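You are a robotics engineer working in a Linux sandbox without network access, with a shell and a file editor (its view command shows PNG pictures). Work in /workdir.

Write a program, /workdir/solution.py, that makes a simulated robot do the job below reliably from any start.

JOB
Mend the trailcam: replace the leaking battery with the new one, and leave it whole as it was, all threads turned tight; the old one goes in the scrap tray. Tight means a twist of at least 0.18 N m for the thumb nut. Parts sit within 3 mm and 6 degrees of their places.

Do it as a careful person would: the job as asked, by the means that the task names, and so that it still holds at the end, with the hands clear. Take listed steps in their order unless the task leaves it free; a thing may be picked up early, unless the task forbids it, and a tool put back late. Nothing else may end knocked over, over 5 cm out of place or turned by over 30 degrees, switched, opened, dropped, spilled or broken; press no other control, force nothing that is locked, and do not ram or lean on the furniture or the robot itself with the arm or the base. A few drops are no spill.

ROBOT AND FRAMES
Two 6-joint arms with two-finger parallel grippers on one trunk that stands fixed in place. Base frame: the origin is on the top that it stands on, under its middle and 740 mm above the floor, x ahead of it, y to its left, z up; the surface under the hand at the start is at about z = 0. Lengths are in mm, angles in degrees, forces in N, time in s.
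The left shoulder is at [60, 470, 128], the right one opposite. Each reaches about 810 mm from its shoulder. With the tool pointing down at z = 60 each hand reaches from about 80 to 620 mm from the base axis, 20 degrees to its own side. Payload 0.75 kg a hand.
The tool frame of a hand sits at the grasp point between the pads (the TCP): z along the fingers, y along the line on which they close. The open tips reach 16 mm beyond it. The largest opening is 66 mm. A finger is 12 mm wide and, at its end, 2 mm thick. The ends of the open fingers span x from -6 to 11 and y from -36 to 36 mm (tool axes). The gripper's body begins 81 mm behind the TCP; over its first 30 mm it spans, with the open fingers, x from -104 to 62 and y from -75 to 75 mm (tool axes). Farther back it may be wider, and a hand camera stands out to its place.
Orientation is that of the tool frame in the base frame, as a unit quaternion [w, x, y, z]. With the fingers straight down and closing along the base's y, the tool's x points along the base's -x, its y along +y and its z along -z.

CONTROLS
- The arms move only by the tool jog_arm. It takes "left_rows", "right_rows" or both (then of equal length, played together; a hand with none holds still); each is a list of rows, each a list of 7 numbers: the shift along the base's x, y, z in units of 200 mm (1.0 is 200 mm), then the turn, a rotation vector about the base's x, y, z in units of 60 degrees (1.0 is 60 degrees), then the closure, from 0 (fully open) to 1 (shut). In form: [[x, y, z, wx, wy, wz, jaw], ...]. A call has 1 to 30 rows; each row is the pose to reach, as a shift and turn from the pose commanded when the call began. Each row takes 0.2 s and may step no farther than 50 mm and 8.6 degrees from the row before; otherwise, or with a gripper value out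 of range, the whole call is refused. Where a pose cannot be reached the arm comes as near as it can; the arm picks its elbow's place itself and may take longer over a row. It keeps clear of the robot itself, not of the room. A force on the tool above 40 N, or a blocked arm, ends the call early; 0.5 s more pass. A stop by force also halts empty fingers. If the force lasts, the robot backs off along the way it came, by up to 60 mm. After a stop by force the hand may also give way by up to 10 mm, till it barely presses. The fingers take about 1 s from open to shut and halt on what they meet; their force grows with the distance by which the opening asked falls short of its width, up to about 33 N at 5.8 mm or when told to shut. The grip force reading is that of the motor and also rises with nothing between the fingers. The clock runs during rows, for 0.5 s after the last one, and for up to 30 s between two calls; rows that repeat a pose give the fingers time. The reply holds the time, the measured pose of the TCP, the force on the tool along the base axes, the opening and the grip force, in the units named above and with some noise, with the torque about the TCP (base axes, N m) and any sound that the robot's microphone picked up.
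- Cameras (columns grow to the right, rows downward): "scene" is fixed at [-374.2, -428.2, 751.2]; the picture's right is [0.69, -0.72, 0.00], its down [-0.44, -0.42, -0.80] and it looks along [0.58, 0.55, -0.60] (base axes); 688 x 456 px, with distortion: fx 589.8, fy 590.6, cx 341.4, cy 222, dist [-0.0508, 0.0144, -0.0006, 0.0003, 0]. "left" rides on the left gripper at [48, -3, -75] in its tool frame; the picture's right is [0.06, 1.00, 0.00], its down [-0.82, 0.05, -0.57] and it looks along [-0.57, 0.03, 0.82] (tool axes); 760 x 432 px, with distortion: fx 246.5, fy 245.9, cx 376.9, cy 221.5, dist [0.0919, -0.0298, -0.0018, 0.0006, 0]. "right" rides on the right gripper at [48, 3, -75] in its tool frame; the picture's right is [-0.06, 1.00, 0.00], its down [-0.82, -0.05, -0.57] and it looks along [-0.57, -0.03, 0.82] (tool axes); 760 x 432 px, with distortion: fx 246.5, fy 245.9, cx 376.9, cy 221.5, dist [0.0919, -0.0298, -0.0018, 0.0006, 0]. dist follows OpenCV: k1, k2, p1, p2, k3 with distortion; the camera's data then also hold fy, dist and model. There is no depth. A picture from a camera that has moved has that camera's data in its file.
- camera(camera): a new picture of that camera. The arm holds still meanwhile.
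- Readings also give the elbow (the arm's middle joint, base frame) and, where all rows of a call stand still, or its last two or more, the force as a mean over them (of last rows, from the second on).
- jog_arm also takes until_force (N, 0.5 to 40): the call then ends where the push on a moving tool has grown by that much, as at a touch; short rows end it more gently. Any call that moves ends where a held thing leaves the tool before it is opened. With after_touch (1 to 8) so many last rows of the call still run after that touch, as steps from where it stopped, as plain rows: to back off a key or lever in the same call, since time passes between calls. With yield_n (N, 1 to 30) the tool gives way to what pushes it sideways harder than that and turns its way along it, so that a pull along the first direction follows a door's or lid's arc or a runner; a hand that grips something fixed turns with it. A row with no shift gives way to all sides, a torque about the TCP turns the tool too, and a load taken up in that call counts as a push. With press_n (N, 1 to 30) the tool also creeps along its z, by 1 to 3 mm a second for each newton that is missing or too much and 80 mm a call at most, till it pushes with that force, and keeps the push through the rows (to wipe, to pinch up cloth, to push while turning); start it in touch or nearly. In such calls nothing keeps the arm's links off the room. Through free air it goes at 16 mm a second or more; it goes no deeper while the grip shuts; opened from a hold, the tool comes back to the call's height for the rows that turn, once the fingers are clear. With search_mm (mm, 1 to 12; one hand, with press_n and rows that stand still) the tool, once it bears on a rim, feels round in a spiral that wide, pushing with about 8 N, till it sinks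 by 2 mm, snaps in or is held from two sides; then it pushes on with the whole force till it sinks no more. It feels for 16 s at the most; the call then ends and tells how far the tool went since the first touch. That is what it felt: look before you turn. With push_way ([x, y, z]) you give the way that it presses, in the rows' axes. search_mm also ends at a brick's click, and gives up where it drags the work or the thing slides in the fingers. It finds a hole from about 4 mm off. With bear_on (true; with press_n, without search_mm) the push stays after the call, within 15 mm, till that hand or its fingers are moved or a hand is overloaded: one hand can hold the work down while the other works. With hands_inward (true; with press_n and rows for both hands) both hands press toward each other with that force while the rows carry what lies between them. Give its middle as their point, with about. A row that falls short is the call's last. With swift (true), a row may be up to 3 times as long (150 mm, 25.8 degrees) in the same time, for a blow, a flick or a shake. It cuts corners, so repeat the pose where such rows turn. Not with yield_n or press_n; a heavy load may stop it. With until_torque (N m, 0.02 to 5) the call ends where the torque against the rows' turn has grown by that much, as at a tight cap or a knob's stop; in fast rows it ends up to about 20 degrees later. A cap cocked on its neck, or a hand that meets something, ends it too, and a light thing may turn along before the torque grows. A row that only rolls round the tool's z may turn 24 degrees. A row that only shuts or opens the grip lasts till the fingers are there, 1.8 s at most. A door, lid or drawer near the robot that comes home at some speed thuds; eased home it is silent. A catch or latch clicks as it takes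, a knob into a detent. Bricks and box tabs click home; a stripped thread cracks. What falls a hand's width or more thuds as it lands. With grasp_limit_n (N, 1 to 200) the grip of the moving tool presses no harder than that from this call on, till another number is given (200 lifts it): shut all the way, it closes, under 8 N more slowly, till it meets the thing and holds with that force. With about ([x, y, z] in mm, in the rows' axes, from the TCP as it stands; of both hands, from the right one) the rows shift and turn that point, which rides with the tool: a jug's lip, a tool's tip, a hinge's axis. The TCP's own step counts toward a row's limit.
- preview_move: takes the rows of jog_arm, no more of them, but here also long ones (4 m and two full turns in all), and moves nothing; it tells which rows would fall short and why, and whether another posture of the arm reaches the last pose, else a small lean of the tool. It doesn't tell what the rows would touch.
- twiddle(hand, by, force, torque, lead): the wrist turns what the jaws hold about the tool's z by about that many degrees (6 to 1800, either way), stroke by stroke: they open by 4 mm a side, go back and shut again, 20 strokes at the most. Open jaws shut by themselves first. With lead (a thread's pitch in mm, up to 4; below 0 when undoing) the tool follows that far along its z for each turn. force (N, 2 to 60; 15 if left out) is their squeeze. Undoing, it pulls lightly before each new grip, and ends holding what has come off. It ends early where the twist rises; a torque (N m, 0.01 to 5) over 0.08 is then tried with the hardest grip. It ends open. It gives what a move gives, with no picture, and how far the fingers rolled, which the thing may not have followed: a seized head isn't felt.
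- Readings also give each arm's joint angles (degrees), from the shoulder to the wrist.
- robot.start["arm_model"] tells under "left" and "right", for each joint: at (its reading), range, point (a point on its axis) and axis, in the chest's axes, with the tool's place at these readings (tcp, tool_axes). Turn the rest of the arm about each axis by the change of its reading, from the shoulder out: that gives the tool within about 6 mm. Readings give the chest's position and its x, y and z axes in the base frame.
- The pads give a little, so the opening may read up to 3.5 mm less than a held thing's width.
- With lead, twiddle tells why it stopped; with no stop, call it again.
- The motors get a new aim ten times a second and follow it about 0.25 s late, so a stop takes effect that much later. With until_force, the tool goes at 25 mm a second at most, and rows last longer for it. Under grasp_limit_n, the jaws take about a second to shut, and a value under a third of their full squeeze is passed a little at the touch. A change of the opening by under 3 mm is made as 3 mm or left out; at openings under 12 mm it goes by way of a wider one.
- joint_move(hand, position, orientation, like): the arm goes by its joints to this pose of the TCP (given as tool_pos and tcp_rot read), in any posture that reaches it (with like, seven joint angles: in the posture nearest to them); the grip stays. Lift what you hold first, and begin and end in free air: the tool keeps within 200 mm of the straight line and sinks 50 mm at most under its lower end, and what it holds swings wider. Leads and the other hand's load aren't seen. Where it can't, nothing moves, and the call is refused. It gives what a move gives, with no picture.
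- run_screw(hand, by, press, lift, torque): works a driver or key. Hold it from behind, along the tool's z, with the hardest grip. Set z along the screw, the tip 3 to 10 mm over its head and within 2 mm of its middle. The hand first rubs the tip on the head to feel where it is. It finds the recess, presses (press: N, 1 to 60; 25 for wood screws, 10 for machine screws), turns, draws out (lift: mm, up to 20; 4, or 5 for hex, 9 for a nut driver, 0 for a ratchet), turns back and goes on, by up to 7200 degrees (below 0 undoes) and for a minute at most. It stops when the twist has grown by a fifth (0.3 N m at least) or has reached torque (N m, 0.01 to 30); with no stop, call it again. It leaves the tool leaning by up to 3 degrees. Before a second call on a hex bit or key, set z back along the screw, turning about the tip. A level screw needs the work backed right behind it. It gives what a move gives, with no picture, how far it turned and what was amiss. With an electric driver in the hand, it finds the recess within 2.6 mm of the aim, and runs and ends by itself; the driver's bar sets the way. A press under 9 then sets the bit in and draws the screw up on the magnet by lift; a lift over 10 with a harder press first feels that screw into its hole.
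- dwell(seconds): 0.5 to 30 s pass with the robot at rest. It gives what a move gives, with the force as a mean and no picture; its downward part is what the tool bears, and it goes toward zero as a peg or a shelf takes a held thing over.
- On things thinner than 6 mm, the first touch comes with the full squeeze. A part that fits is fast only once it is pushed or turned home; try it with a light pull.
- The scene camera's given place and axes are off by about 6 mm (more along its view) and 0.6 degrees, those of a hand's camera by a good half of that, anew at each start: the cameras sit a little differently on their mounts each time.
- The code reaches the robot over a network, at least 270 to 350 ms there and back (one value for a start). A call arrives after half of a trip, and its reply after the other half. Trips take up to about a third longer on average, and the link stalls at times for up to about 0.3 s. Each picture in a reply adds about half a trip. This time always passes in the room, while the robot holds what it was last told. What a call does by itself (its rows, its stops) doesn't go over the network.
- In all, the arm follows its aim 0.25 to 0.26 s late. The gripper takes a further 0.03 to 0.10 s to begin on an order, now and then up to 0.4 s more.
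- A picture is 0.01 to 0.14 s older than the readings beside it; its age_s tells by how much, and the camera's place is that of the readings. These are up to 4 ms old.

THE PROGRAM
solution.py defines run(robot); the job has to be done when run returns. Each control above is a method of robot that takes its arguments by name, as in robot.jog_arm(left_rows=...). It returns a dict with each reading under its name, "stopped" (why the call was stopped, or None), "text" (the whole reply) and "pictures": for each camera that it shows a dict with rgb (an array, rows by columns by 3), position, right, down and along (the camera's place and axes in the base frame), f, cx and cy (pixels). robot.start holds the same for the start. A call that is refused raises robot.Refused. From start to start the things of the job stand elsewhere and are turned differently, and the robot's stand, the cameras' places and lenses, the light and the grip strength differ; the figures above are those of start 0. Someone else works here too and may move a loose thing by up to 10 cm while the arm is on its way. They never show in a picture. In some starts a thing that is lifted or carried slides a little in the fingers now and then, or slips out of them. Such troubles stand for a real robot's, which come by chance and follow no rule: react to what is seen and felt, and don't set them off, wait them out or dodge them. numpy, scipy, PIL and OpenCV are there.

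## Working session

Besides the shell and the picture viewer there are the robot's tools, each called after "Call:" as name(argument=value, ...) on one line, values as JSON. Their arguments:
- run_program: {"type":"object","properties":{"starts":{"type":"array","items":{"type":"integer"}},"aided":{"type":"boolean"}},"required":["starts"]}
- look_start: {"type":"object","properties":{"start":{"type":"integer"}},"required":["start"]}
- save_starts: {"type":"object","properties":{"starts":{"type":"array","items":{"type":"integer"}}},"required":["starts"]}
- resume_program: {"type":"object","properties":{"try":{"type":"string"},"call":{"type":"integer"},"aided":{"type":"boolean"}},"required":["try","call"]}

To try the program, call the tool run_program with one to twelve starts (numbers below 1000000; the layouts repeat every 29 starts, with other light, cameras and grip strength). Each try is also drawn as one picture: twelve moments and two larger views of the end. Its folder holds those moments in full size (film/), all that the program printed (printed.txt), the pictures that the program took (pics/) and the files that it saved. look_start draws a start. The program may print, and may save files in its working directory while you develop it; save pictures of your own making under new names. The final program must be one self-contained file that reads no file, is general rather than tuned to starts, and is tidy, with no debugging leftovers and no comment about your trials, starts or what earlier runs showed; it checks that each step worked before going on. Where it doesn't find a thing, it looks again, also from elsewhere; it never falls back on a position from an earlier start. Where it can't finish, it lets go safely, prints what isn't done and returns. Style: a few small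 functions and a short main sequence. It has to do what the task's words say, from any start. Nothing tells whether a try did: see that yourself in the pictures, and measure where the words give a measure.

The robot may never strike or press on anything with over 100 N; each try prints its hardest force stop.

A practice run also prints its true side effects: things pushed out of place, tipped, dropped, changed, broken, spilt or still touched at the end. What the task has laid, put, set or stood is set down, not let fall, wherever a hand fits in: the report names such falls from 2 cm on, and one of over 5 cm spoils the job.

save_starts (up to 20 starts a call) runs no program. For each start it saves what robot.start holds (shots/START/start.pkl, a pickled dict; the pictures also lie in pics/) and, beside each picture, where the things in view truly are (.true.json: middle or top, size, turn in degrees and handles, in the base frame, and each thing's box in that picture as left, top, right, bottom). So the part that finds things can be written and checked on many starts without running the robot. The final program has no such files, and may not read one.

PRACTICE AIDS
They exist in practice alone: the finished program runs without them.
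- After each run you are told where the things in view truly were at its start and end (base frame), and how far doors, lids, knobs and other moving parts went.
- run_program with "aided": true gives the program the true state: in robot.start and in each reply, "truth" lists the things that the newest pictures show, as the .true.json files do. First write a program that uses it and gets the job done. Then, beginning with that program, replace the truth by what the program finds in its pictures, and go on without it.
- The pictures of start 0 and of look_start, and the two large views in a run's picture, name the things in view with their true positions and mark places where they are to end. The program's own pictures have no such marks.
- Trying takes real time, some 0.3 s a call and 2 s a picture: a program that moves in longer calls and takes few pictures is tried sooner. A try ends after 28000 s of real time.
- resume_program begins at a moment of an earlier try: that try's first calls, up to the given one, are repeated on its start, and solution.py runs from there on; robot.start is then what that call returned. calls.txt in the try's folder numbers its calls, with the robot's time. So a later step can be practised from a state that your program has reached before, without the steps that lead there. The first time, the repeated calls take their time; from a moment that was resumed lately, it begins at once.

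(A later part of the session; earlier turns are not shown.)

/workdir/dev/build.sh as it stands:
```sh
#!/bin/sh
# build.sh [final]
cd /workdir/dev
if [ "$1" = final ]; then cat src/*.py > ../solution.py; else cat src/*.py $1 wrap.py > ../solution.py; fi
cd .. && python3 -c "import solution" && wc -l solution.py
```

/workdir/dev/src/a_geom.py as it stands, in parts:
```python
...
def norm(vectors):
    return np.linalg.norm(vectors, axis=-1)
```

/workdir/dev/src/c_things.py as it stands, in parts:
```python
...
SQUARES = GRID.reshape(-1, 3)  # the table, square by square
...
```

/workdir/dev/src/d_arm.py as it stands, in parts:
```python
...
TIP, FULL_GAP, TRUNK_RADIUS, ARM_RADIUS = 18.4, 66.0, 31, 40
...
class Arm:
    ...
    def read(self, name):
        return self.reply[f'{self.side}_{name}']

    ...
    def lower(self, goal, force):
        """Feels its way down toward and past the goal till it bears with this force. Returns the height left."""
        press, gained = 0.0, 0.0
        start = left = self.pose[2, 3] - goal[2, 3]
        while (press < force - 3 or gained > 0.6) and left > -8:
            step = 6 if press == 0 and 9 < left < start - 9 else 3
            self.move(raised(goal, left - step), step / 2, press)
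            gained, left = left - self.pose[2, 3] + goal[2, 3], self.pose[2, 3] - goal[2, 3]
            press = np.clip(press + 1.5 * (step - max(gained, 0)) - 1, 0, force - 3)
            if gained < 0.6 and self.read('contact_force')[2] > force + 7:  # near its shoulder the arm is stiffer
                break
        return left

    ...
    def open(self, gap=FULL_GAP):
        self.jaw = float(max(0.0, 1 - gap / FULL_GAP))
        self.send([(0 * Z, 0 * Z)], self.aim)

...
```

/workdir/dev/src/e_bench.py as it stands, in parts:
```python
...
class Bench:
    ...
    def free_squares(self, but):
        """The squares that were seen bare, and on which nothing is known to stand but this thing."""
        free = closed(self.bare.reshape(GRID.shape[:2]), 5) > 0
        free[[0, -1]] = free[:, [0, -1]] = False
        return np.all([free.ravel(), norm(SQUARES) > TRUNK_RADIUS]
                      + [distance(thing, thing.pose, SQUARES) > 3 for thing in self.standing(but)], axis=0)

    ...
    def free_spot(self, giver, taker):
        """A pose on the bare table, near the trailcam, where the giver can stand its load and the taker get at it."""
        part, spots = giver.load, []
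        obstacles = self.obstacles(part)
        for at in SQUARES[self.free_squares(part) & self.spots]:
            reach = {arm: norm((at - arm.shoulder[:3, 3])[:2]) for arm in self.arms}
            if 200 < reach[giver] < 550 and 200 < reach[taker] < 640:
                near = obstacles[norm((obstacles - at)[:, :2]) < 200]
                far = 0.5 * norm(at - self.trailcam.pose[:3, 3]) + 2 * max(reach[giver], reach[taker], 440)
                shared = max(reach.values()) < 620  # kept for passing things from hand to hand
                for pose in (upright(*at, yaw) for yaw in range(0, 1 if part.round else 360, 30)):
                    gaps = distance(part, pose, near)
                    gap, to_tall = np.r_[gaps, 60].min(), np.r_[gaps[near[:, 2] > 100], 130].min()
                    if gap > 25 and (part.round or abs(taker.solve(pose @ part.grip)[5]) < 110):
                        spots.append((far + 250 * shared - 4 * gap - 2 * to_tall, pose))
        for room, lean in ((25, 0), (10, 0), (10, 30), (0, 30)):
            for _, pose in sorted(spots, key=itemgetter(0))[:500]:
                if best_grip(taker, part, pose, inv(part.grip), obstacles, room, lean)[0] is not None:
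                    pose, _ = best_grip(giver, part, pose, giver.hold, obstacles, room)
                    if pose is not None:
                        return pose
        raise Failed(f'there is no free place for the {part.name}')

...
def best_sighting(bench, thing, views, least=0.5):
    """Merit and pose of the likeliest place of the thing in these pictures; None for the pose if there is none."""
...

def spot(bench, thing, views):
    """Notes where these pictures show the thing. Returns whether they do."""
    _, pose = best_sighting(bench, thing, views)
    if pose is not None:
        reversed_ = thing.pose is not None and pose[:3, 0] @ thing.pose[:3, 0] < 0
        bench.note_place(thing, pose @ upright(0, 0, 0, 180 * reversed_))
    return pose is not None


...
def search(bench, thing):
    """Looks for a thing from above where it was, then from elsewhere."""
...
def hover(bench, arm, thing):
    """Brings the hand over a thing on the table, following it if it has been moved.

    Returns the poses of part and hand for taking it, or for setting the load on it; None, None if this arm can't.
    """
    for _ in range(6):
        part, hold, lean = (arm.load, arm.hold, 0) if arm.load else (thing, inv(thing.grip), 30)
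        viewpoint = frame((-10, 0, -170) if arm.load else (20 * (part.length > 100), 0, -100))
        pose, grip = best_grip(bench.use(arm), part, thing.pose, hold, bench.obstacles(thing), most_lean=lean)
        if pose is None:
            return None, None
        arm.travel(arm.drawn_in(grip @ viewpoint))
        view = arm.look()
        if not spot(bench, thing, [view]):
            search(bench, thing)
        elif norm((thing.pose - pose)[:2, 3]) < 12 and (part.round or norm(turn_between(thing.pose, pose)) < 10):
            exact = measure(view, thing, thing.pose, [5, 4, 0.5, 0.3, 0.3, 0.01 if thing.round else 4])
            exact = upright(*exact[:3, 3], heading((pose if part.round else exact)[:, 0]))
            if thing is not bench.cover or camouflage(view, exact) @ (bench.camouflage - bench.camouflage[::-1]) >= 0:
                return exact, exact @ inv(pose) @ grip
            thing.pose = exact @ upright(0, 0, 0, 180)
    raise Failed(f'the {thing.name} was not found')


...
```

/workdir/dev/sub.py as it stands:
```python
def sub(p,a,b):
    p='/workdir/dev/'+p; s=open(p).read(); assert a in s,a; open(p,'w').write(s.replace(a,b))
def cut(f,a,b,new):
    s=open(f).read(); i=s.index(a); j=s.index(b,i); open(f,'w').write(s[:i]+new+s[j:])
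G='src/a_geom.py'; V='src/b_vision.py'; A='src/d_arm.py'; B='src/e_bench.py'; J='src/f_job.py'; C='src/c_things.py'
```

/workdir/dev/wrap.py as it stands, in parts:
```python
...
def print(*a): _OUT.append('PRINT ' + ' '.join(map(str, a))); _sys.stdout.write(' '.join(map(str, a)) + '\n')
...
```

Call:
run_program(starts=[182,183,184,185,186,187,188,189,190,191,192,193])

```text
start 182: the program ran to its end; ended at 1612 s after 791 calls; force stops 0; side effects: none; picture: runs/051_start182/film.png
truly, at the start (base frame, mm): new battery middle [143.0, -161.0, 25.0], turned -46.0 degrees; top cover middle [140.0, 70.0, 145.0], turned -90.0 degrees; thumb nut middle [140.0, 126.0, 174.0], turned -90.0 degrees; thumb nut middle [140.0, 14.0, 174.0], turned -90.0 degrees; leaflet middle [434.0, 401.0, 133.0], turned -91.0 degrees; mug middle [498.0, -443.0, 48.0], turned -60.0 degrees; scrap tray middle [83.0, 251.0, 13.0], turned 7.0 degrees
truly, at the end (base frame, mm): top cover middle [141.0, 70.0, 145.0], turned -90.0 degrees; thumb nut middle [140.0, 126.0, 174.0], turned 130.0 degrees; thumb nut middle [140.0, 14.0, 174.0], turned 127.0 degrees; leaking battery middle [82.0, 251.0, 29.0], turned -83.0 degrees; leaflet middle [434.0, 401.0, 133.0], turned -91.0 degrees; mug middle [498.0, -443.0, 48.0], turned -60.0 degrees; scrap tray middle [83.0, 251.0, 13.0], turned 7.0 degrees
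The trailcam is mended.

start 183: the program ran to its end; ended at 1649 s after 770 calls; force stops 0; side effects: none; picture: runs/051_start183/film.png
truly, at the start (base frame, mm): new battery middle [-2.0, -174.0, 25.0], turned -57.0 degrees; top cover middle [190.0, 20.0, 145.0], turned -90.0 degrees; thumb nut middle [190.0, 76.0, 174.0], turned -90.0 degrees; thumb nut middle [190.0, -36.0, 174.0], turned -90.0 degrees; cam scrap top [174.0, 284.0, 4.0], turned -78.0 degrees; scrap tray middle [174.0, 284.0, 13.0], turned -78.0 degrees; leaflet middle [474.0, 413.0, 133.0], turned -105.0 degrees
truly, at the end (base frame, mm): top cover middle [190.0, 21.0, 145.0], turned -90.0 degrees; thumb nut middle [190.0, 76.0, 174.0], turned 108.0 degrees; thumb nut middle [190.0, -36.0, 174.0], turned 72.0 degrees; leaking battery middle [176.0, 283.0, 29.0], turned -57.0 degrees; cam scrap top [174.0, 284.0, 4.0], turned -78.0 degrees; leaflet middle [474.0, 413.0, 133.0], turned -105.0 degrees; scrap tray middle [174.0, 284.0, 13.0], turned -78.0 degrees; mug middle [547.0, -493.0, 48.0], turned -60.0 degrees
The trailcam is mended.

start 184: the program ran to its end; ended at 1390 s after 659 calls; force stops 0; side effects: none; picture: runs/051_start184/film.png
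truly, at the start (base frame, mm): new battery middle [128.0, 62.0, 25.0], turned -74.0 degrees; top cover middle [290.0, 120.0, 145.0], turned -90.0 degrees; thumb nut middle [290.0, 176.0, 174.0], turned -90.0 degrees; thumb nut middle [290.0, 64.0, 174.0], turned -90.0 degrees; cam scrap top [257.0, 343.0, 4.0], turned -101.0 degrees; scrap tray middle [257.0, 343.0, 13.0], turned -101.0 degrees; leaflet middle [522.0, 446.0, 133.0], turned -102.0 degrees
truly, at the end (base frame, mm): top cover middle [289.0, 121.0, 145.0], turned -90.0 degrees; thumb nut middle [290.0, 176.0, 174.0], turned 123.0 degrees; thumb nut middle [290.0, 64.0, 174.0], turned 103.0 degrees; leaking battery middle [261.0, 341.0, 29.0], turned -29.0 degrees; cam scrap top [258.0, 343.0, 4.0], turned -101.0 degrees; scrap tray middle [258.0, 343.0, 13.0], turned -101.0 degrees; leaflet middle [522.0, 446.0, 133.0], turned -102.0 degrees
The trailcam is mended.

start 185: the program ran to its end; ended at 1554 s after 750 calls; force stops 0; side effects: none; picture: runs/051_start185/film.png
truly, at the start (base frame, mm): new battery middle [129.0, 106.0, 25.0], turned -96.0 degrees; top cover middle [290.0, 120.0, 145.0], turned -90.0 degrees; thumb nut middle [290.0, 176.0, 174.0], turned -90.0 degrees; thumb nut middle [290.0, 64.0, 174.0], turned -90.0 degrees; cam scrap top [215.0, 258.0, 4.0], turned 3.0 degrees; scrap tray middle [215.0, 258.0, 13.0], turned 3.0 degrees; leaflet middle [625.0, 394.0, 133.0], turned -83.0 degrees
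truly, at the end (base frame, mm): top cover middle [290.0, 121.0, 145.0], turned -90.0 degrees; thumb nut middle [290.0, 176.0, 174.0], turned 126.0 degrees; thumb nut middle [290.0, 64.0, 174.0], turned 118.0 degrees; leaking battery middle [211.0, 258.0, 29.0], turned 179.0 degrees; cam scrap top [215.0, 258.0, 4.0], turned 3.0 degrees; scrap tray middle [215.0, 258.0, 13.0], turned 3.0 degrees; leaflet middle [625.0, 394.0, 133.0], turned -83.0 degrees
fit new battery: it has been moved
The trailcam is mended.

start 186: the program ran to its end; ended at 1501 s after 715 calls; force stops 0; side effects: none; picture: runs/051_start186/film.png
truly, at the start (base frame, mm): new battery middle [167.0, 245.0, 25.0], turned -82.0 degrees; top cover middle [240.0, 120.0, 145.0], turned -90.0 degrees; thumb nut middle [240.0, 176.0, 174.0], turned -90.0 degrees; thumb nut middle [240.0, 64.0, 174.0], turned -90.0 degrees; cam scrap top [76.0, 162.0, 4.0], turned 67.0 degrees; leaflet middle [568.0, 461.0, 133.0], turned -78.0 degrees; scrap tray middle [76.0, 162.0, 13.0], turned 67.0 degrees; mug middle [598.0, -393.0, 48.0], turned -60.0 degrees
truly, at the end (base frame, mm): top cover middle [239.0, 121.0, 145.0], turned -90.0 degrees; thumb nut middle [240.0, 176.0, 174.0], turned 112.0 degrees; thumb nut middle [240.0, 64.0, 174.0], turned 68.0 degrees; leaking battery middle [78.0, 161.0, 29.0], turned -91.0 degrees; cam scrap top [76.0, 161.0, 4.0], turned 67.0 degrees; leaflet middle [568.0, 461.0, 133.0], turned -78.0 degrees; mug middle [598.0, -393.0, 48.0], turned -60.0 degrees
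The trailcam is mended.

start 187: the program ran to its end; ended at 1468 s after 688 calls; force stops 0; side effects: none; picture: runs/051_start187/film.png
truly, at the start (base frame, mm): new battery middle [242.0, 32.0, 25.0], turned 63.0 degrees; top cover middle [140.0, 70.0, 145.0], turned -90.0 degrees; thumb nut middle [140.0, 126.0, 174.0], turned -90.0 degrees; thumb nut middle [140.0, 14.0, 174.0], turned -90.0 degrees; cam scrap top [14.0, 304.0, 4.0], turned -98.0 degrees; leaflet middle [391.0, 383.0, 133.0], turned -96.0 degrees; mug middle [498.0, -443.0, 48.0], turned -60.0 degrees
truly, at the end (base frame, mm): top cover middle [140.0, 71.0, 145.0], turned -90.0 degrees; thumb nut middle [140.0, 126.0, 174.0], turned 113.0 degrees; thumb nut middle [140.0, 14.0, 174.0], turned 138.0 degrees; leaking battery middle [14.0, 303.0, 29.0], turned -108.0 degrees; cam scrap top [13.0, 303.0, 4.0], turned -98.0 degrees; leaflet middle [391.0, 383.0, 133.0], turned -96.0 degrees; mug middle [498.0, -443.0, 48.0], turned -60.0 degrees; scrap tray middle [13.0, 303.0, 13.0], turned -98.0 degrees
The trailcam is mended.

start 188: the program ran to its end; ended at 1474 s after 701 calls; force stops 2, the hardest at 44 N; side effects: none; picture: runs/051_start188/film.png
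truly, at the start (base frame, mm): new battery middle [271.0, 184.0, 25.0], turned -102.0 degrees; top cover middle [140.0, 70.0, 145.0], turned -90.0 degrees; thumb nut middle [140.0, 126.0, 174.0], turned -90.0 degrees; thumb nut middle [140.0, 14.0, 174.0], turned -90.0 degrees; cam scrap top [177.0, 230.0, 4.0], turned 64.0 degrees; leaflet middle [432.0, 361.0, 133.0], turned -92.0 degrees; mug middle [498.0, -443.0, 48.0], turned -60.0 degrees; scrap tray middle [177.0, 230.0, 13.0], turned 64.0 degrees
truly, at the end (base frame, mm): top cover middle [140.0, 71.0, 145.0], turned -90.0 degrees; thumb nut middle [140.0, 126.0, 174.0], turned 129.0 degrees; thumb nut middle [140.0, 14.0, 174.0], turned 28.0 degrees; leaking battery middle [177.0, 228.0, 29.0], turned -25.0 degrees; cam scrap top [177.0, 230.0, 4.0], turned 64.0 degrees; leaflet middle [432.0, 361.0, 133.0], turned -92.0 degrees; mug middle [498.0, -443.0, 48.0], turned -60.0 degrees; scrap tray middle [177.0, 230.0, 13.0], turned 64.0 degrees
fit thumb nut: stopped in row 6 (left hand): the force on the tool passed its limit at 43 N (the readings are from after the stop); the commanded pose is now the measured one
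fit thumb nut: stopped in row 5 (left hand): the force on the tool passed its limit at 44 N (the readings are from after the stop); the commanded pose is now the measured one
The trailcam is mended.

start 189: the program ran to its end; ended at 1429 s after 681 calls; force stops 0; side effects: none; picture: runs/051_start189/film.png
truly, at the start (base frame, mm): new battery middle [155.0, -68.0, 25.0], turned -59.0 degrees; top cover middle [290.0, 120.0, 145.0], turned -90.0 degrees; thumb nut middle [290.0, 176.0, 174.0], turned -90.0 degrees; thumb nut middle [290.0, 64.0, 174.0], turned -90.0 degrees; cam scrap top [226.0, 261.0, 4.0], turned 53.0 degrees; scrap tray middle [226.0, 261.0, 13.0], turned 53.0 degrees; leaflet middle [574.0, 420.0, 133.0], turned -108.0 degrees
truly, at the end (base frame, mm): top cover middle [290.0, 121.0, 145.0], turned -91.0 degrees; thumb nut middle [290.0, 176.0, 174.0], turned 122.0 degrees; thumb nut middle [290.0, 64.0, 174.0], turned 127.0 degrees; leaking battery middle [226.0, 260.0, 29.0], turned 164.0 degrees; cam scrap top [227.0, 260.0, 4.0], turned 53.0 degrees; scrap tray middle [227.0, 260.0, 13.0], turned 53.0 degrees; leaflet middle [574.0, 420.0, 133.0], turned -108.0 degrees
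The trailcam is mended.

start 190: the program ran to its end; ended at 1283 s after 616 calls; force stops 0; side effects: none; picture: runs/051_start190/film.png
truly, at the start (base frame, mm): new battery middle [173.0, 59.0, 25.0], turned 43.0 degrees; top cover middle [290.0, 120.0, 145.0], turned -90.0 degrees; thumb nut middle [290.0, 176.0, 174.0], turned -90.0 degrees; thumb nut middle [290.0, 64.0, 174.0], turned -90.0 degrees; cam scrap top [283.0, 287.0, 4.0], turned -134.0 degrees; scrap tray middle [283.0, 287.0, 13.0], turned -134.0 degrees; leaflet middle [625.0, 410.0, 133.0], turned -84.0 degrees
truly, at the end (base frame, mm): top cover middle [291.0, 120.0, 145.0], turned -90.0 degrees; thumb nut middle [141.0, 238.0, 9.0], turned -38.0 degrees; thumb nut middle [290.0, 64.0, 174.0], turned 129.0 degrees; leaking battery middle [283.0, 288.0, 29.0], turned -24.0 degrees; cam scrap top [283.0, 287.0, 4.0], turned -134.0 degrees; scrap tray middle [283.0, 287.0, 13.0], turned -134.0 degrees; leaflet middle [625.0, 410.0, 133.0], turned -84.0 degrees
fit thumb nut: it has been moved
Stopped, as no hand can get at the thumb nut. Not done: fit thumb nut

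start 191: the program ran to its end; ended at 1743 s after 833 calls; force stops 0; side effects: none; picture: runs/051_start191/film.png
truly, at the start (base frame, mm): new battery middle [182.0, -132.0, 25.0], turned -30.0 degrees; top cover middle [240.0, 120.0, 145.0], turned -90.0 degrees; thumb nut middle [240.0, 176.0, 174.0], turned -90.0 degrees; thumb nut middle [240.0, 64.0, 174.0], turned -90.0 degrees; cam scrap top [358.0, 335.0, 4.0], turned -119.0 degrees; scrap tray middle [358.0, 335.0, 13.0], turned -119.0 degrees; mug middle [598.0, -393.0, 48.0], turned -60.0 degrees; leaflet middle [581.0, 500.0, 133.0], turned -82.0 degrees
truly, at the end (base frame, mm): top cover middle [240.0, 120.0, 145.0], turned -90.0 degrees; thumb nut middle [240.0, 176.0, 174.0], turned 116.0 degrees; thumb nut middle [240.0, 64.0, 174.0], turned 130.0 degrees; leaking battery middle [359.0, 335.0, 29.0], turned -29.0 degrees; cam scrap top [359.0, 335.0, 4.0], turned -119.0 degrees; scrap tray middle [359.0, 335.0, 13.0], turned -119.0 degrees; leaflet middle [581.0, 500.0, 133.0], turned -82.0 degrees; mug middle [598.0, -393.0, 48.0], turned -60.0 degrees
fit thumb nut: it did not catch its thread
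The trailcam is mended.

start 192: the program ran to its end; ended at 1640 s after 791 calls; force stops 0; side effects: none; picture: runs/051_start192/film.png
truly, at the start (base frame, mm): new battery middle [179.0, -124.0, 25.0], turned 62.0 degrees; top cover middle [290.0, 70.0, 145.0], turned -90.0 degrees; thumb nut middle [290.0, 126.0, 174.0], turned -90.0 degrees; thumb nut middle [290.0, 14.0, 174.0], turned -90.0 degrees; cam scrap top [244.0, 254.0, 4.0], turned -54.0 degrees; scrap tray middle [244.0, 254.0, 13.0], turned -54.0 degrees; leaflet middle [511.0, 373.0, 133.0], turned -111.0 degrees; mug middle [648.0, -443.0, 48.0], turned -60.0 degrees
truly, at the end (base frame, mm): top cover middle [290.0, 71.0, 145.0], turned -90.0 degrees; thumb nut middle [290.0, 126.0, 174.0], turned 120.0 degrees; thumb nut middle [290.0, 14.0, 174.0], turned 70.0 degrees; leaking battery middle [245.0, 253.0, 29.0], turned -54.0 degrees; cam scrap top [244.0, 253.0, 4.0], turned -54.0 degrees; leaflet middle [511.0, 373.0, 133.0], turned -111.0 degrees; scrap tray middle [244.0, 253.0, 13.0], turned -54.0 degrees
fit cover: it has been moved
The trailcam is mended.

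start 193: the program ran to its end; ended at 1409 s after 649 calls; force stops 0; side effects: none; picture: runs/051_start193/film.png
truly, at the start (base frame, mm): new battery middle [267.0, 62.0, 25.0], turned 62.0 degrees; top cover middle [140.0, 70.0, 145.0], turned -90.0 degrees; thumb nut middle [140.0, 126.0, 174.0], turned -90.0 degrees; thumb nut middle [140.0, 14.0, 174.0], turned -90.0 degrees; cam scrap top [197.0, 203.0, 4.0], turned -100.0 degrees; leaflet middle [406.0, 421.0, 133.0], turned -94.0 degrees; mug middle [498.0, -443.0, 48.0], turned -60.0 degrees; scrap tray middle [197.0, 203.0, 13.0], turned -100.0 degrees
truly, at the end (base frame, mm): top cover middle [140.0, 70.0, 145.0], turned -90.0 degrees; thumb nut middle [140.0, 126.0, 174.0], turned 128.0 degrees; thumb nut middle [140.0, 14.0, 174.0], turned 118.0 degrees; leaking battery middle [199.0, 202.0, 29.0], turned 20.0 degrees; cam scrap top [197.0, 203.0, 4.0], turned -100.0 degrees; leaflet middle [406.0, 421.0, 133.0], turned -94.0 degrees; mug middle [498.0, -443.0, 48.0], turned -60.0 degrees; scrap tray middle [197.0, 203.0, 13.0], turned -100.0 degrees
The trailcam is mended.
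```

```bash
cd /workdir; awk '/PRINT fit thumb nut: it has/{f=1} f' runs/051_start190/out.txt | grep -v "# move\|register\|fit share\|trailcam" | cut -c1-190 | grep -v "travel/move" | head -40; echo ======; grep -n -B22 "PRINT fit thumb nut: stopped in row 6" runs/051_start188/out.txt | cut -c1-170 | sed 's/ dq .*press/ press/'
```

```text
PRINT fit thumb nut: it has been moved
577 recover/open t=1196.7 l p=[105.0, 154.9, 40.4] j7=2.9 F=[0.9, -1.4, -0.2] Tz=0.05 gap=65.6/0.0 
578 recover/move t=1201.2 l p=[105.5, 154.7, 100.8] j7=2.6 F=[1.3, -8.9, 0.8] Tz=-0.03 gap=65.6/0.0 
579 recover/reset_aim t=1202.2 l p=[105.8, 154.8, 100.8] j7=2.7 F=[1.1, -0.9, 0.5] Tz=0.02 gap=65.6/0.0 
580 fit/take/pick_up/open t=1203.3 l p=[105.8, 154.8, 100.8] j7=2.7 F=[0.2, 0.0, -0.5] Tz=0.02 gap=65.6/0.2 
582 fit/take/pick_up/hover/look PICTURE left
      # sightings thumb nut 0.56 [ 37. -27.] 0; 0.43 [248. 166.] 0; 0.39 [  37. -361.] 0
      # best_sighting thumb nut grey 0.36 [ 36.8 -27.4   0. ] yaw 0.0 z [0. 0. 1.]
      # spot thumb nut True [ 36.8 -27.4   0. ] yaw 180.0 z [0. 0. 1.]
      # hover left thumb nut None grip None
584 take/pick_up/use/withdraw/move t=1212.4 l p=[279.8, 415.7, 322.3] j7=0.5 F=[4.2, -1.8, 3.1] Tz=0.03 gap=65.6/0.0 
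      # survey right [290.9 124.7   0. ] yaw 91.6 z [0. 0. 1.] [16.89 -0.55  2.53 -0.4   0.33  1.95  0.06 -0.16 -0.74 -1.54  1.53  2.81  0.38  0.25 -0.15  0.11  0.21  0.04]
612 fit/take/pick_up/open t=1270.3 r p=[269.7, 1.5, 212.8] j7=-144.5 F=[3.0, 7.9, 1.7] Tz=0.02 gap=65.9/0.0 
      # hover right thumb nut None grip None
PRINT Stopped, as no hand can get at the thumb nut. Not done: fit thumb nut
613 stand_clear/open t=1271.5 r p=[269.8, 1.5, 213.0] j7=-144.5 F=[4.4, 8.1, 0.8] Tz=-0.05 gap=65.9/0.0 
615 stand_clear/withdraw/move t=1278.3 r p=[249.1, -259.8, 318.6] j7=-55.9 F=[7.1, 7.3, 7.3] Tz=0.06 gap=65.9/0.0 
616 stand_clear/withdraw/move t=1282.5 r p=[258.1, -422.6, 319.0] j7=-2.1 F=[-5.1, -2.9, -4.7] Tz=0.0 gap=65.9/0.0 
cpu 18.4
======
1242-      # climb thumb nut 0.84 shift 0.5
1243-562 fit/take/pick_up/feel_table/open t=1182.2 l p=[58.5, 268.7, 38.5] j7=4.3 F=[-0.9, -3.8, -1.0] Tz=-0.07 gap=46.0/0.2 
1244-563 take/pick_up/feel_table/settle/move t=1183.8 l p=[58.1, 268.0, 39.9] j7=4.9 F=[0.2, -0.8, 2.2] Tz=0.09 gap=46.0/0.0 
1245-      # move to [ 54.  269.7  42. ] err [-0.8 -1.1  1.1] press None
1246-564 take/pick_up/feel_table/settle/move t=1185.5 l p=[58.5, 268.8, 39.9] j7=5.5 F=[1.0, 2.4, -2.0] Tz=0.04 gap=46.0/0.1 
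1247-      # move to [ 53.9 269.7  43.1] err [-0.3 -0.3 -0. ] press None
1248-565 take/pick_up/feel_table/settle/move t=1187.1 l p=[59.1, 266.9, 39.9] j7=4.4 F=[0.5, -0.4, 2.6] Tz=-0.05 gap=46.0/0.1 
1249-      # move to [ 54.  269.7  42. ] err [ 0.2 -2.3  1.1] press None
1250-566 take/pick_up/feel_table/settle/move t=1188.7 l p=[57.7, 269.9, 39.9] j7=4.7 F=[-0.6, 3.4, -1.9] Tz=0.05 gap=46.0/0.0 
1251-      # move to [ 53.9 269.7  43. ] err [-1.1  0.8  0. ] press None
1252-567 take/pick_up/feel_table/settle/move t=1190.4 l p=[58.3, 267.6, 39.9] j7=4.7 F=[0.0, -4.4, 1.2] Tz=0.06 gap=46.0/0.0 
1253-      # move to [ 53.9 269.7  43. ] err [-0.5 -1.5  0. ] press None
1254-568 take/pick_up/feel_table/settle/move t=1192.0 l p=[58.8, 268.8, 39.8] j7=5.1 F=[-0.2, 2.2, -0.7] Tz=-0.05 gap=46.0/0.1 
1255-      # move to [ 53.9 269.7  43.1] err [-0.  -0.3 -0.1] press None
1256-      # settle bias [ 0.03  0.05  0.04  0.03 -0.04  0.09] slack [0.22 0.55 0.42 0.12 0.18 0.2 ]
1257-569 fit/take/pick_up/feel_table/move t=1194.1 l p=[59.5, 271.1, 21.0] j7=4.6 F=[0.2, -3.6, -4.3] Tz=-0.07 gap=46.0/0.0 
1258-      # move to [ 54.  269.7  25.9] err [ 0.6  1.8 -1.7] press None
1259-570 take/pick_up/feel_table/lower/move t=1196.2 l p=[58.7, 270.2, 17.0] j7=4.4 F=[-1.1, -2.3, -1.1] Tz=-0.01 gap=46.0/0.0 
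1260-      # move to [ 54.  269.7  21.2] err [-0.2  0.9 -1. ] press 0.0
1261-571 take/pick_up/feel_table/lower/move t=1198.3 l p=[58.8, 270.8, 15.2] j7=4.4 F=[0.4, 7.5, 11.0] Tz=0.11 gap=46.0/0.0 
1262-      # move to [ 54.  269.7  17.2] err [-0.1  1.5  1.2] press 0.0
1263-572 take/pick_up/feel_table/lower/move t=1200.2 l p=[58.7, 270.7, 15.2] j7=4.3 F=[0.7, -0.1, 2.1] Tz=0.04 gap=46.0/0.1 {'stopped': 'stopped in row 6 (left hand): the
1264:PRINT fit thumb nut: stopped in row 6 (left hand): the force on the tool passed its limit at 43 N (the readings are from after the stop); the commanded pose is now t
```

```bash
cd /workdir; awk '/PRINT fit thumb nut: stopped in row 6/{f=1} f{print; n++} n>72{exit}' runs/051_start188/out.txt | cut -c1-150 | sed "s/ dq .*press/ press/; s/{'stops.*//" | grep -v "sighting\|# spot\|settle bias"
```

```text
PRINT fit thumb nut: stopped in row 6 (left hand): the force on the tool passed its limit at 43 N (the readings are from after the stop); the commande
573 recover/open t=1201.2 l p=[61.0, 270.8, 15.2] j7=4.2 F=[2.5, -1.9, 3.0] Tz=0.04 gap=50.4/0.0 
574 recover/move t=1205.8 l p=[59.9, 267.6, 77.6] j7=4.1 F=[-0.6, -0.9, -1.7] Tz=0.01 gap=50.8/0.0 
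      # move to [ 56.1 271.1  78.4] err [-0.9 -2.8  2.3] press 0
575 recover/reset_aim t=1206.9 l p=[59.7, 267.6, 77.6] j7=4.2 F=[0.9, -1.7, 0.9] Tz=0.02 gap=50.8/0.1 
576 fit/take/pick_up/open t=1208.1 l p=[59.8, 267.7, 77.6] j7=4.2 F=[-0.3, 0.1, 2.1] Tz=0.04 gap=65.9/0.0 
577 take/pick_up/hover/travel/move t=1210.1 l p=[57.9, 267.9, 117.5] j7=4.5 F=[-0.3, -4.1, 0.3] Tz=0.06 gap=65.9/0.0 
      # move to [ 54. 269. 121.] err [-0.7 -0.1 -0.4] press None
578 fit/take/pick_up/hover/look PICTURE left
      # fit share 0.92 n 88 x [-0.15  0.83 -0.14 -0.02 -0.    0.  ]
      # hover left thumb nut [ 53.9 269.8  -0.1] yaw 90.0 z [0. 0. 1.] grip [ 53.9 269.8  20.9] yaw 90.0 z [ 0.  0. -1.]
579 fit/take/pick_up/move t=1213.1 l p=[59.4, 270.5, 38.1] j7=4.4 F=[0.7, 0.0, -2.9] Tz=0.05 gap=65.9/0.1 
      # move to [ 53.9 269.8  42. ] err [ 0.7  1.2 -0.7] press None
580 fit/take/pick_up/look PICTURE left
      # climb thumb nut 0.85 shift 1.5
581 fit/take/pick_up/feel_table/open t=1214.9 l p=[59.4, 270.4, 38.2] j7=4.4 F=[0.6, 1.0, -1.4] Tz=0.06 gap=46.0/0.0 
582 take/pick_up/feel_table/settle/move t=1216.5 l p=[58.9, 268.8, 39.1] j7=4.6 F=[1.1, 0.6, 2.0] Tz=0.07 gap=46.0/0.0 
      # move to [ 53.9 269.8  42. ] err [ 0.2 -0.5  0.3] press None
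583 fit/take/pick_up/feel_table/move t=1218.5 l p=[58.6, 269.4, 22.4] j7=4.8 F=[-0.8, -4.9, -2.2] Tz=-0.05 gap=46.0/0.1 
      # move to [ 53.9 269.8  25.9] err [-0.2 -0.  -0.3] press None
584 take/pick_up/feel_table/lower/move t=1220.6 l p=[59.1, 270.5, 18.1] j7=4.3 F=[-1.2, -2.9, -4.4] Tz=-0.07 gap=46.0/0.2 
      # move to [ 53.9 269.8  22.6] err [ 0.3  1.1 -1.3] press 0.0
585 take/pick_up/feel_table/lower/move t=1222.7 l p=[59.6, 270.6, 15.2] j7=3.9 F=[0.3, 1.7, 5.0] Tz=-0.13 gap=45.8/0.2 
      # move to [ 53.9 269.8  18.3] err [0.8 1.1 0.1] press 0.0
586 take/pick_up/feel_table/lower/move t=1224.4 l p=[59.5, 270.6, 15.2] j7=3.7 F=[1.1, -0.6, 5.0] Tz=0.05 gap=45.8/0.0 {'stopped': 'stopped in row 5 (
PRINT fit thumb nut: stopped in row 5 (left hand): the force on the tool passed its limit at 44 N (the readings are from after the stop); the commande
587 recover/open t=1225.7 l p=[61.5, 270.4, 15.3] j7=3.5 F=[2.7, -2.0, 2.7] Tz=0.02 gap=50.4/0.0 
588 recover/move t=1230.3 l p=[61.5, 267.7, 77.7] j7=3.2 F=[-0.4, -0.8, -1.9] Tz=0.05 gap=50.8/0.0 
      # move to [ 56.6 270.7  78.5] err [ 0.2 -2.3  2.3] press 0
589 recover/reset_aim t=1231.4 l p=[61.5, 267.7, 77.8] j7=3.2 F=[0.1, -0.3, -0.8] Tz=0.06 gap=50.8/0.1 
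590 fit/take/pick_up/open t=1232.6 l p=[61.4, 267.7, 77.8] j7=3.4 F=[-0.2, -3.1, -2.4] Tz=0.05 gap=65.9/0.0 
591 take/pick_up/hover/travel/move t=1234.6 l p=[57.7, 269.3, 118.4] j7=5.1 F=[-0.1, 3.4, -0.8] Tz=0.01 gap=65.9/0.1 
      # move to [ 54. 269. 121.] err [-0.8  1.3  0.5] press None
592 fit/take/pick_up/hover/look PICTURE left
      # fit share 0.91 n 88 x [ 0.85  0.74 -0.13 -0.02 -0.    0.  ]
      # hover left thumb nut [ 53.8 269.6  -0.1] yaw 90.0 z [0. 0. 1.] grip [ 53.8 269.6  20.9] yaw 90.0 z [ 0.  0. -1.]
593 fit/take/pick_up/move t=1237.5 l p=[58.4, 269.9, 37.9] j7=4.7 F=[-0.1, 1.1, -1.4] Tz=0.09 gap=65.9/0.1 
      # move to [ 53.8 269.6  42. ] err [-0.2  0.8 -0.9] press None
594 fit/take/pick_up/look PICTURE left
      # climb thumb nut 0.84 shift 0.5
595 fit/take/pick_up/feel_table/open t=1239.4 l p=[58.4, 269.6, 38.1] j7=4.7 F=[-0.6, 2.2, -1.5] Tz=0.04 gap=46.0/0.1 
596 take/pick_up/feel_table/settle/move t=1241.0 l p=[60.0, 269.2, 38.0] j7=4.1 F=[-0.3, -3.9, -1.2] Tz=-0.03 gap=46.0/0.0 
      # move to [ 53.8 269.6  42. ] err [ 1.4  0.  -0.8] press None
597 take/pick_up/feel_table/settle/move t=1242.9 l p=[59.6, 269.1, 38.1] j7=3.6 F=[0.3, 0.2, -0.1] Tz=0.0 gap=46.0/0.0 
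      # move to [ 53.8 269.6  41.1] err [ 0.9 -0.   0.1] press None
598 take/pick_up/feel_table/settle/move t=1244.5 l p=[59.4, 269.3, 38.8] j7=4.3 F=[0.8, -3.9, -1.4] Tz=0.08 gap=46.0/0.0 
      # move to [ 53.8 269.6  42. ] err [ 0.8  0.2 -0. ] press None
599 fit/take/pick_up/feel_table/move t=1246.5 l p=[59.1, 270.2, 22.8] j7=4.5 F=[0.5, 2.4, -1.8] Tz=0.08 gap=46.0/0.0 
      # move to [ 53.8 269.6  25.9] err [0.4 1.  0.1] press None
600 take/pick_up/feel_table/lower/move t=1248.6 l p=[58.8, 269.9, 19.6] j7=4.8 F=[0.6, 0.0, 0.7] Tz=0.08 gap=46.0/0.1 
      # move to [ 53.8 269.6  23. ] err [ 0.1  0.7 -0.2] press 0.0
601 take/pick_up/feel_table/lower/move t=1250.6 l p=[58.5, 269.2, 16.5] j7=5.0 F=[0.0, 0.6, -0.1] Tz=0.03 gap=46.0/0.0 
      # move to [ 53.8 269.6  19.8] err [-0.2 -0.1 -0.1] press 0.0
602 take/pick_up/feel_table/lower/move t=1252.8 l p=[58.5, 268.7, 15.4] j7=4.9 F=[1.0, -2.4, 7.0] Tz=-0.01 gap=45.8/0.1 
      # move to [ 53.8 269.6  16.7] err [-0.2 -0.6  1.9] press 0.0
603 take/pick_up/feel_table/lower/move t=1254.8 l p=[58.5, 268.7, 15.3] j7=4.8 F=[-0.2, 4.2, 22.6] Tz=0.03 gap=45.8/0.1 
      # move to [ 53.8 269.6  15.6] err [-0.2 -0.6  2.9] press 1.9
      # lower left 1.2
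604 fit/take/pick_up/feel_table/move t=1257.3 l p=[58.6, 269.0, 39.7] j7=5.0 F=[0.5, -1.5, -1.2] Tz=0.05 gap=46.0/0.0 
      # move to [ 53.8 269.6  43.2] err [-0.  -0.1 -0.3] press 0
      # feel_table thumb nut 1.2
605 fit/take/pick_up/grasp/open t=1258.3 l p=[58.6, 269.0, 39.7] j7=5.0 F=[0.5, -1.3, -1.9] Tz=0.04 gap=46.0/0.1 
606 take/pick_up/grasp/settle/move t=1259.9 l p=[59.1, 269.1, 39.8] j7=4.4 F=[0.4, 2.9, -1.2] Tz=-0.1 gap=46.0/0.1 
      # move to [ 53.8 269.6  43.2] err [ 0.5 -0.  -0.2] press None
```

```bash
cd /workdir; cat > dev/t_sight.py <<'EOF'
import re, glob, collections, numpy as np
true = collections.defaultdict(list); false = collections.defaultdict(list); multi = collections.defaultdict(list)
for f in sorted(glob.glob('runs/03[789]_*/out.txt') + glob.glob('runs/04[13]_*/out.txt') + glob.glob('runs/051_*/out.txt')):
    L = open(f).read().split('\n')
    for i, l in enumerate(L):
        if 'hover/look PICTURE' in l:
            s = [m for m in L[i+1:i+14] if '# sightings' in m][0]
            name = re.search(r'sightings (\D+)', s)[1].strip(' -')
            c = [(float(a), float(x), float(y)) for a, x, y in re.findall(r'(-?\d\.\d\d) \[ *(\S+) +(\S+)\]', s)]
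            if not c: continue
            true[name].append((c[0][0], f[5:17], c[0][1:]))
            false[name] += [(k[0], f[5:17], k[1:]) for k in c[1:] if np.hypot(k[1]-c[0][1], k[2]-c[0][2]) > 25]
        m = re.search(r'# best_sighting (\D+) (-?\d\.\d\d)', l)
        if m and '# sightings' in L[i-1] and '# sightings' in L[i-2]: multi[m[1]].append(float(m[2]))
for k in true:
    print(k, len(true[k]), 'lowest best', sorted(true[k])[:7]); print('   highest others', sorted(false[k])[-9:])
for k, v in multi.items(): print(k, len(v), np.sort(v)[:10])
EOF
python3 dev/t_sight.py; grep -B32 "did not catch" runs/051_start191/out.txt | cut -c1-150 | sed "s/ dq .*press/ press/" | tail -22;  grep "check_hold thumb\|lower left\|PRINT" runs/051_start191/out.txt | tail -22
```

```text
scrap tray 61 lowest best [(0.87, '051_start183', (178.0, 285.0)), (0.88, '038_start137', (55.0, 228.0)), (0.88, '039_start146', (274.0, 347.0)), (0.89, '037_start125', (177.0, 284.0)), (0.89, '037_start134', (243.0, 254.0)), (0.89, '039_start137', (52.0, 228.0)), (0.9, '037_start128', (77.0, 161.0))]
   highest others []
new battery 100 lowest best [(0.42, '038_start158', (172.0, 149.0)), (0.43, '038_start158', (172.0, 149.0)), (0.43, '038_start158', (172.0, 149.0)), (0.43, '038_start158', (172.0, 150.0)), (0.44, '038_start158', (172.0, 149.0)), (0.44, '038_start158', (172.0, 150.0)), (0.45, '051_start185', (28.0, 45.0))]
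   highest others [(0.7, '037_start128', (268.0, 319.0)), (0.7, '041_start163', (404.0, 21.0)), (0.72, '051_start186', (268.0, 320.0)), (0.74, '041_start159', (179.0, -417.0)), (0.76, '037_start133', (615.0, 237.0)), (0.76, '041_start165', (226.0, 189.0)), (0.77, '038_start136', (227.0, 189.0)), (0.77, '051_start187', (129.0, 248.0)), (0.79, '051_start193', (535.0, -446.0))]
contact bar 64 lowest best [(0.8, '039_start155', (3.0, 263.0)), (0.91, '038_start142', (200.0, -54.0)), (0.92, '037_start124', (289.0, 215.0)), (0.92, '037_start131', (54.0, 232.0)), (0.92, '037_start141', (270.0, -18.0)), (0.92, '038_start136', (415.0, 162.0)), (0.92, '038_start137', (361.0, 17.0))]
   highest others [(0.49, '038_start138', (153.0, 202.0)), (0.5, '038_start138', (152.0, 200.0)), (0.51, '039_start148', (455.0, -475.0)), (0.53, '039_start149', (583.0, -412.0)), (0.53, '041_start159', (460.0, -489.0)), (0.57, '039_start155', (227.0, 352.0)), (0.69, '041_start161', (241.0, 240.0)), (0.7, '037_start132', (246.0, 242.0)), (0.73, '051_start190', (245.0, 243.0))]
cover 72 lowest best [(0.52, '037_start130', (253.0, 674.0)), (0.71, '037_start132', (322.0, 462.0)), (0.76, '038_start139', (56.0, 268.0)), (0.78, '038_start142', (55.0, 143.0)), (0.79, '038_start145', (72.0, -233.0)), (0.83, '051_start192', (330.0, 389.0)), (0.85, '037_start130', (255.0, 635.0))]
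   highest others [(0.58, '037_start124', (149.0, 71.0)), (0.58, '039_start154', (192.0, 30.0)), (0.58, '041_start163', (447.0, 176.0)), (0.65, '038_start140', (536.0, 171.0)), (0.69, '041_start159', (131.0, 75.0)), (0.71, '037_start125', (170.0, -60.0)), (0.76, '041_start159', (122.0, 46.0)), (0.76, '051_start183', (193.0, 11.0)), (0.79, '051_start188', (118.0, 37.0))]
thumb nut 135 lowest best [(0.35, '038_start152', (422.0, 504.0)), (0.56, '051_start190', (37.0, -27.0)), (0.79, '038_start135', (72.0, 268.0)), (0.8, '037_start130', (54.0, 270.0)), (0.8, '039_start155', (125.0, 252.0)), (0.81, '038_start138', (52.0, 180.0)), (0.81, '039_start155', (106.0, 163.0))]
   highest others [(0.71, '041_start165', (564.0, 343.0)), (0.71, '043_start173', (491.0, -485.0)), (0.72, '051_start184', (53.0, -359.0)), (0.72, '051_start191', (198.0, 74.0)), (0.73, '051_start191', (197.0, 75.0)), (0.74, '041_start168', (58.0, -349.0)), (0.74, '041_start169', (424.0, 312.0)), (0.78, '037_start141', (460.0, -524.0)), (0.82, '039_start148', (180.0, 14.0))]
leaking battery 5 lowest best [(0.92, '041_start169', (379.0, 125.0)), (0.95, '037_start129', (306.0, -24.0)), (0.95, '041_start169', (54.0, 252.0)), (0.96, '038_start145', (306.0, 2.0)), (0.96, '041_start169', (382.0, 310.0))]
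   highest others [(0.47, '038_start145', (202.0, -8.0)), (0.52, '037_start129', (567.0, -131.0)), (0.52, '037_start129', (569.0, 419.0)), (0.54, '041_start169', (255.0, 122.0)), (0.56, '038_start145', (321.0, -100.0)), (0.67, '041_start169', (170.0, 64.0)), (0.73, '041_start169', (304.0, 201.0))]
scrap tray red 62 [0.61 0.61 0.63 0.63 0.64 0.65 0.65 0.68 0.69 0.69]
new battery grey 86 [0.43 0.45 0.49 0.5  0.52 0.52 0.52 0.53 0.54 0.55]
new battery label 12 [-1. -1. -1. -1. -1. -1. -1. -1. -1. -1.]
thumb nut grey 1 [0.69]
cover green 1 [0.71]
leaking battery grey 1 [0.5]
leaking battery label 2 [0.68 0.68]
576 fit/insert/seek/settle/move t=1176.8 l p=[241.5, 63.0, 198.6] j7=151.9 F=[-0.4, 0.9, -0.2] Tz=0.03 gap=25.9/33.1 
      # move to [238.2  61.4 202.8] err [-0.  -0.3  0.1] press None
      # settle bias [-0.1   0.59 -0.69  0.05  0.27 -0.05] slack [0.21 0.56 0.36 0.18 0.24 0.26]
577 fit/insert/seek/lower/move t=1178.8 l p=[241.8, 63.2, 197.2] j7=152.1 F=[-2.9, 6.4, -4.2] Tz=0.01 gap=25.9/33.3 
      # move to [238.2  61.4 199.9] err [ 0.3 -0.1  1.6] press 0.0
578 fit/insert/seek/lower/move t=1180.9 l p=[241.8, 62.7, 195.6] j7=152.1 F=[-2.2, 4.0, -2.4] Tz=-0.04 gap=25.9/32.7 
      # move to [238.2  61.4 198.5] err [ 0.3 -0.6  1.4] press 1.4
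579 fit/insert/seek/lower/move t=1182.9 l p=[241.9, 63.0, 193.3] j7=152.0 F=[-2.3, 4.4, -1.5] Tz=-0.02 gap=25.9/32.5 
      # move to [238.2  61.4 196.9] err [ 0.4 -0.3  0.7] press 2.5
580 fit/insert/seek/lower/move t=1185.0 l p=[241.9, 63.4, 191.9] j7=152.0 F=[-3.5, 8.4, -3.3] Tz=0.02 gap=25.9/32.9 
      # move to [238.2  61.4 194.5] err [0.4 0.1 1.6] press 2.5
581 fit/insert/seek/lower/move t=1187.0 l p=[241.8, 63.4, 191.7] j7=152.0 F=[-0.8, -0.3, 2.8] Tz=0.01 gap=25.9/33.0 
      # move to [238.2  61.4 193.2] err [0.3 0.1 2.8] press 3.9
      # lower left 6.9
582 fit/screw_on/move t=1188.7 l p=[241.8, 63.6, 191.6] j7=152.0 F=[-3.6, 4.9, -2.8] Tz=-0.02 gap=25.9/33.0 
      # move to [238.5  61.4 196. ] err [-0.   0.2 -0.1] press 4
583 fit/screw_on/roll t=1193.7 l p=[241.6, 62.9, 189.9] j7=-148.0 F=[0.7, -2.2, 0.7] Tz=0.01 gap=25.9/32.8 
584 fit/screw_on/comes_up/move t=1195.4 l p=[242.4, 61.4, 197.6] j7=-148.0 F=[3.3, -9.2, 4.3] Tz=0.05 gap=25.9/32.9 
      # move to [238.3  60.9 197.2] err [ 0.8 -1.4  4.7] press -6
585 fit/screw_on/comes_up/move t=1197.0 l p=[242.6, 61.0, 197.7] j7=-148.0 F=[-3.1, 6.7, -4.4] Tz=0.02 gap=25.9/32.6 
      # move to [239.1  59.5 201.9] err [ 0.2 -0.4  0.1] press 0
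PRINT fit thumb nut: it did not catch its thread
      # lower left -0.0
      # lower left 0.1
      # lower left 1.4
      # check_hold thumb nut [-0.66 -0.1  -2.62] [-0.03 -0.14 -0.09]
      # check_hold thumb nut [-0.89 -0.06 -3.08] [-0.03 -0.09 -0.09]
      # lower left 10.2
      # lower left 6.9
PRINT fit thumb nut: it did not catch its thread
      # check_hold thumb nut [-0.98 -0.01 -3.08] [-0.03 -0.07 -0.09]
      # lower left -1.7
      # lower left 1.3
      # check_hold thumb nut [-1.59 -0.09 -2.14] [-0.11  0.25  0.4 ]
      # check_hold thumb nut [-1.84 -0.27 -2.75] [-0.11  0.32  0.4 ]
      # lower left 9.9
      # lower left 3.7
      # lower left 0.9
      # lower left 1.2
      # check_hold thumb nut [-0.75 -0.18 -1.95] [-0.06 -0.12  0.2 ]
      # check_hold thumb nut [-0.9  -0.1  -2.15] [-0.06 -0.1   0.2 ]
      # lower left 4.4
      # lower left 1.2
PRINT The trailcam is mended.
```

```bash
cd /workdir/dev; cat > e_tmp.py <<'EOF'
from sub import *
sub(A, '''        start = left = self.pose[2, 3] - goal[2, 3]
''', '''        start = left = self.pose[2, 3] - goal[2, 3]
        stride = np.clip(norm((goal - self.shoulder)[:2, 3]) / 80 - 1, 1.5, 3)  # near its shoulder the arm is stiffer
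''')
sub(A, "step = 6 if press == 0 and 9 < left < start - 9 else 3", "step = 2 * stride if press == 0 and 9 < left < start - 9 else stride")
sub(A, "> force + 7:  # near its shoulder the arm is stiffer", "> force + 7:")
sub(B, "norm(SQUARES) > TRUNK_RADIUS]", "norm(SQUARES) > 2 * TRUNK_RADIUS]")
sub(B, '''                shared = max(reach.values()) < 620  # kept for passing things from hand to hand
''', '''                folded = 3 * max(260 - reach[giver], 260 - reach[taker], 0)
                shared = 250 * (max(reach.values()) < 620)  # kept for passing things from hand to hand
''')
sub(B, "far + 250 * shared - 4 * gap", "far + folded + shared - 4 * gap")
sub(B, '''def spot(bench, thing, views):
    """Notes where these pictures show the thing. Returns whether they do."""
    _, pose = best_sighting(bench, thing, views)
    if pose is not None:
''', '''def spot(bench, thing, views, least_merit=-1):
    """Notes where these pictures show the thing. Returns whether they do."""
    merit, pose = best_sighting(bench, thing, views)
    if merit > least_merit:
''')
sub(B, '''180 * reversed_))
    return pose is not None''', '''180 * reversed_))
    return merit > least_merit''')
sub(B, "        if not spot(bench, thing, [view]):\n", "        if not spot(bench, thing, [view], least_merit=0.55):\n")
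EOF
python3 e_tmp.py; ./build.sh; awk 'length > 120' src/*.py; sed -n 1,60p plan.py
```

```text
1517 solution.py
from see import *
import time
class R: start={}
def mk(d):
    k=pickle.load(open(d+'/bench.pkl','rb')); b=Bench(R); b.bare=k['bare'].copy()
    b.trailcam.pose,b.tray.pose,b.new_cell.pose=k['cam'],k['tray'],k['cell']
    for a in b.arms: a.errors=k['err'][a.side]
    b.arms.sort(key=lambda arm: norm((arm.shoulder-k['cam'])[:2,3]))
    if b.arms[0].side=='right': b.bare=k['bare2'].copy()
    return b,k
def lean(g): return round(np.degrees(np.arccos(min(1,-g[2,2]))))
def get(b,p,pose):
    ob=b.obstacles(p)
    for a in sorted(b.arms,key=lambda a: not a.reaches(a.facing(apply(pose,Z*(p.grip_height+65)),0))):
        q,g=best_grip(a,p,pose,inv(p.grip),ob,most_lean=30)
        if q is not None: return a,q,g
    return None,None,None
def draw(b,extra,name):
    im=cv2.cvtColor(np.uint8(b.free_squares(None)).reshape(GRID.shape[:2])*170,8)
    for t,c in((b.trailcam,(0,120,0)),(b.tray,(255,0,0)),(b.cover,(0,255,0)),(b.bar,(255,140,0)),(b.new_cell,(0,80,255)),*[(n,(255,0,255)) for n in b.nuts]):
        im[(distance(t,t.pose,SQUARES)<0).reshape(GRID.shape[:2])]=c
    for p,c in extra: im[(norm((SQUARES-p)[:,:2])<6).reshape(GRID.shape[:2])]=c
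    im=cv2.resize(np.ascontiguousarray(im[60:,:120].transpose(1,0,2)[::-1,::-1]),None,fx=1.7,fy=1.7,interpolation=0)
    cv2.putText(im,name,(280,20),0,.6,(255,255,0),2); return im
if __name__=='__main__':
  ims=[]; rng=np.random.default_rng(0); tot={}
  for d in sorted(glob.glob('/workdir/runs/01[567]_start*')):
    b,k=mk(d); arm=b.arms[0]; o=[d[-2:]]; t0=time.time(); ex=[]
    for p in (*b.nuts,b.cover,b.bar):
        p.rise=None; arm.load,arm.hold=p,inv(p.grip)
        try: q=b.free_spot(arm,arm)
        except Failed: q=upright(600,-700); o.append('NOPLACE')
        b.note_place(p,q); arm.load=None; o.append(f'{q[:2,3].astype(int)}')
    t1=time.time()-t0; c=b.cells[1]; c.rise=None; arm.load,arm.hold=c,inv(c.grip)
    q,g=best_grip(arm,c,b.tray.pose,arm.hold,b.obstacles(b.tray))
    o.append('tray '+('%.0f'%hand_room(g,46,b.obstacles(b.tray)) if q is not None else f'relay {b.free_spot(*b.arms)[:2,3]}')); arm.load=None
    bad=[]
    for p in (b.tray,b.new_cell,b.bar,b.cover,*b.nuts):
        n=f=0; ob=b.obstacles(p); free=b.free_squares(p); p0=p.pose
        for i in range(int(sys.argv[1])+1):
            an=rng.uniform(0,7); q=frame(np.array([np.cos(an),np.sin(an),0])*rng.uniform(60,100)*(i>0))@p0
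            if i and(distance(p,q,ob).min()<15 or not free[norm(SQUARES-q[:3,3]).argmin()] or distance(p,q,apply(b.trailcam.pose,BODY[0].samples[:,0])).min()<5): continue
            n+=1; p.pose=q
            if p is b.tray:
                ok=False
                for a in b.arms: a.load,a.hold=c,inv(c.grip); ok|=best_grip(a,c,q,a.hold,ob)[0] is not None; a.load=None
            else:
                a,qq,g=get(b,p,q); ok=a is not None; s=''
                if ok and (a is not arm or lean(g)):
                    a.load,a.hold=p,inv(g)@qq; keep=b.bare.copy()
                    if a is not arm: b.bare|=k['bare2']
                    try: s=b.free_spot(a,arm)[:3,3]; ex+=[(s,(0,255,255))]*(i==0)
                    except Failed: ok=False; s='NOSPOT'; bad.append('nospot')
                    a.load=None; b.bare=keep
                if i==0 and p is b.new_cell: o.append(f'cell {a and a.side} lean {a and lean(g)} room {a and hand_room(g,46,ob):.0f} {s}')
            if not ok: f+=1; ex.append((q[:3,3],(255,255,0)))
        p.pose=p0; tot[p.name]=tot.get(p.name,0)+np.array([f,n])
        if f: bad.append(f'{p.name} {f}/{n}')
    print(*o,bad,'%.1fs'%t1,flush=True); ims.append(draw(b,ex,d[-2:]))
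  print(tot); sheet(ims,5)
```

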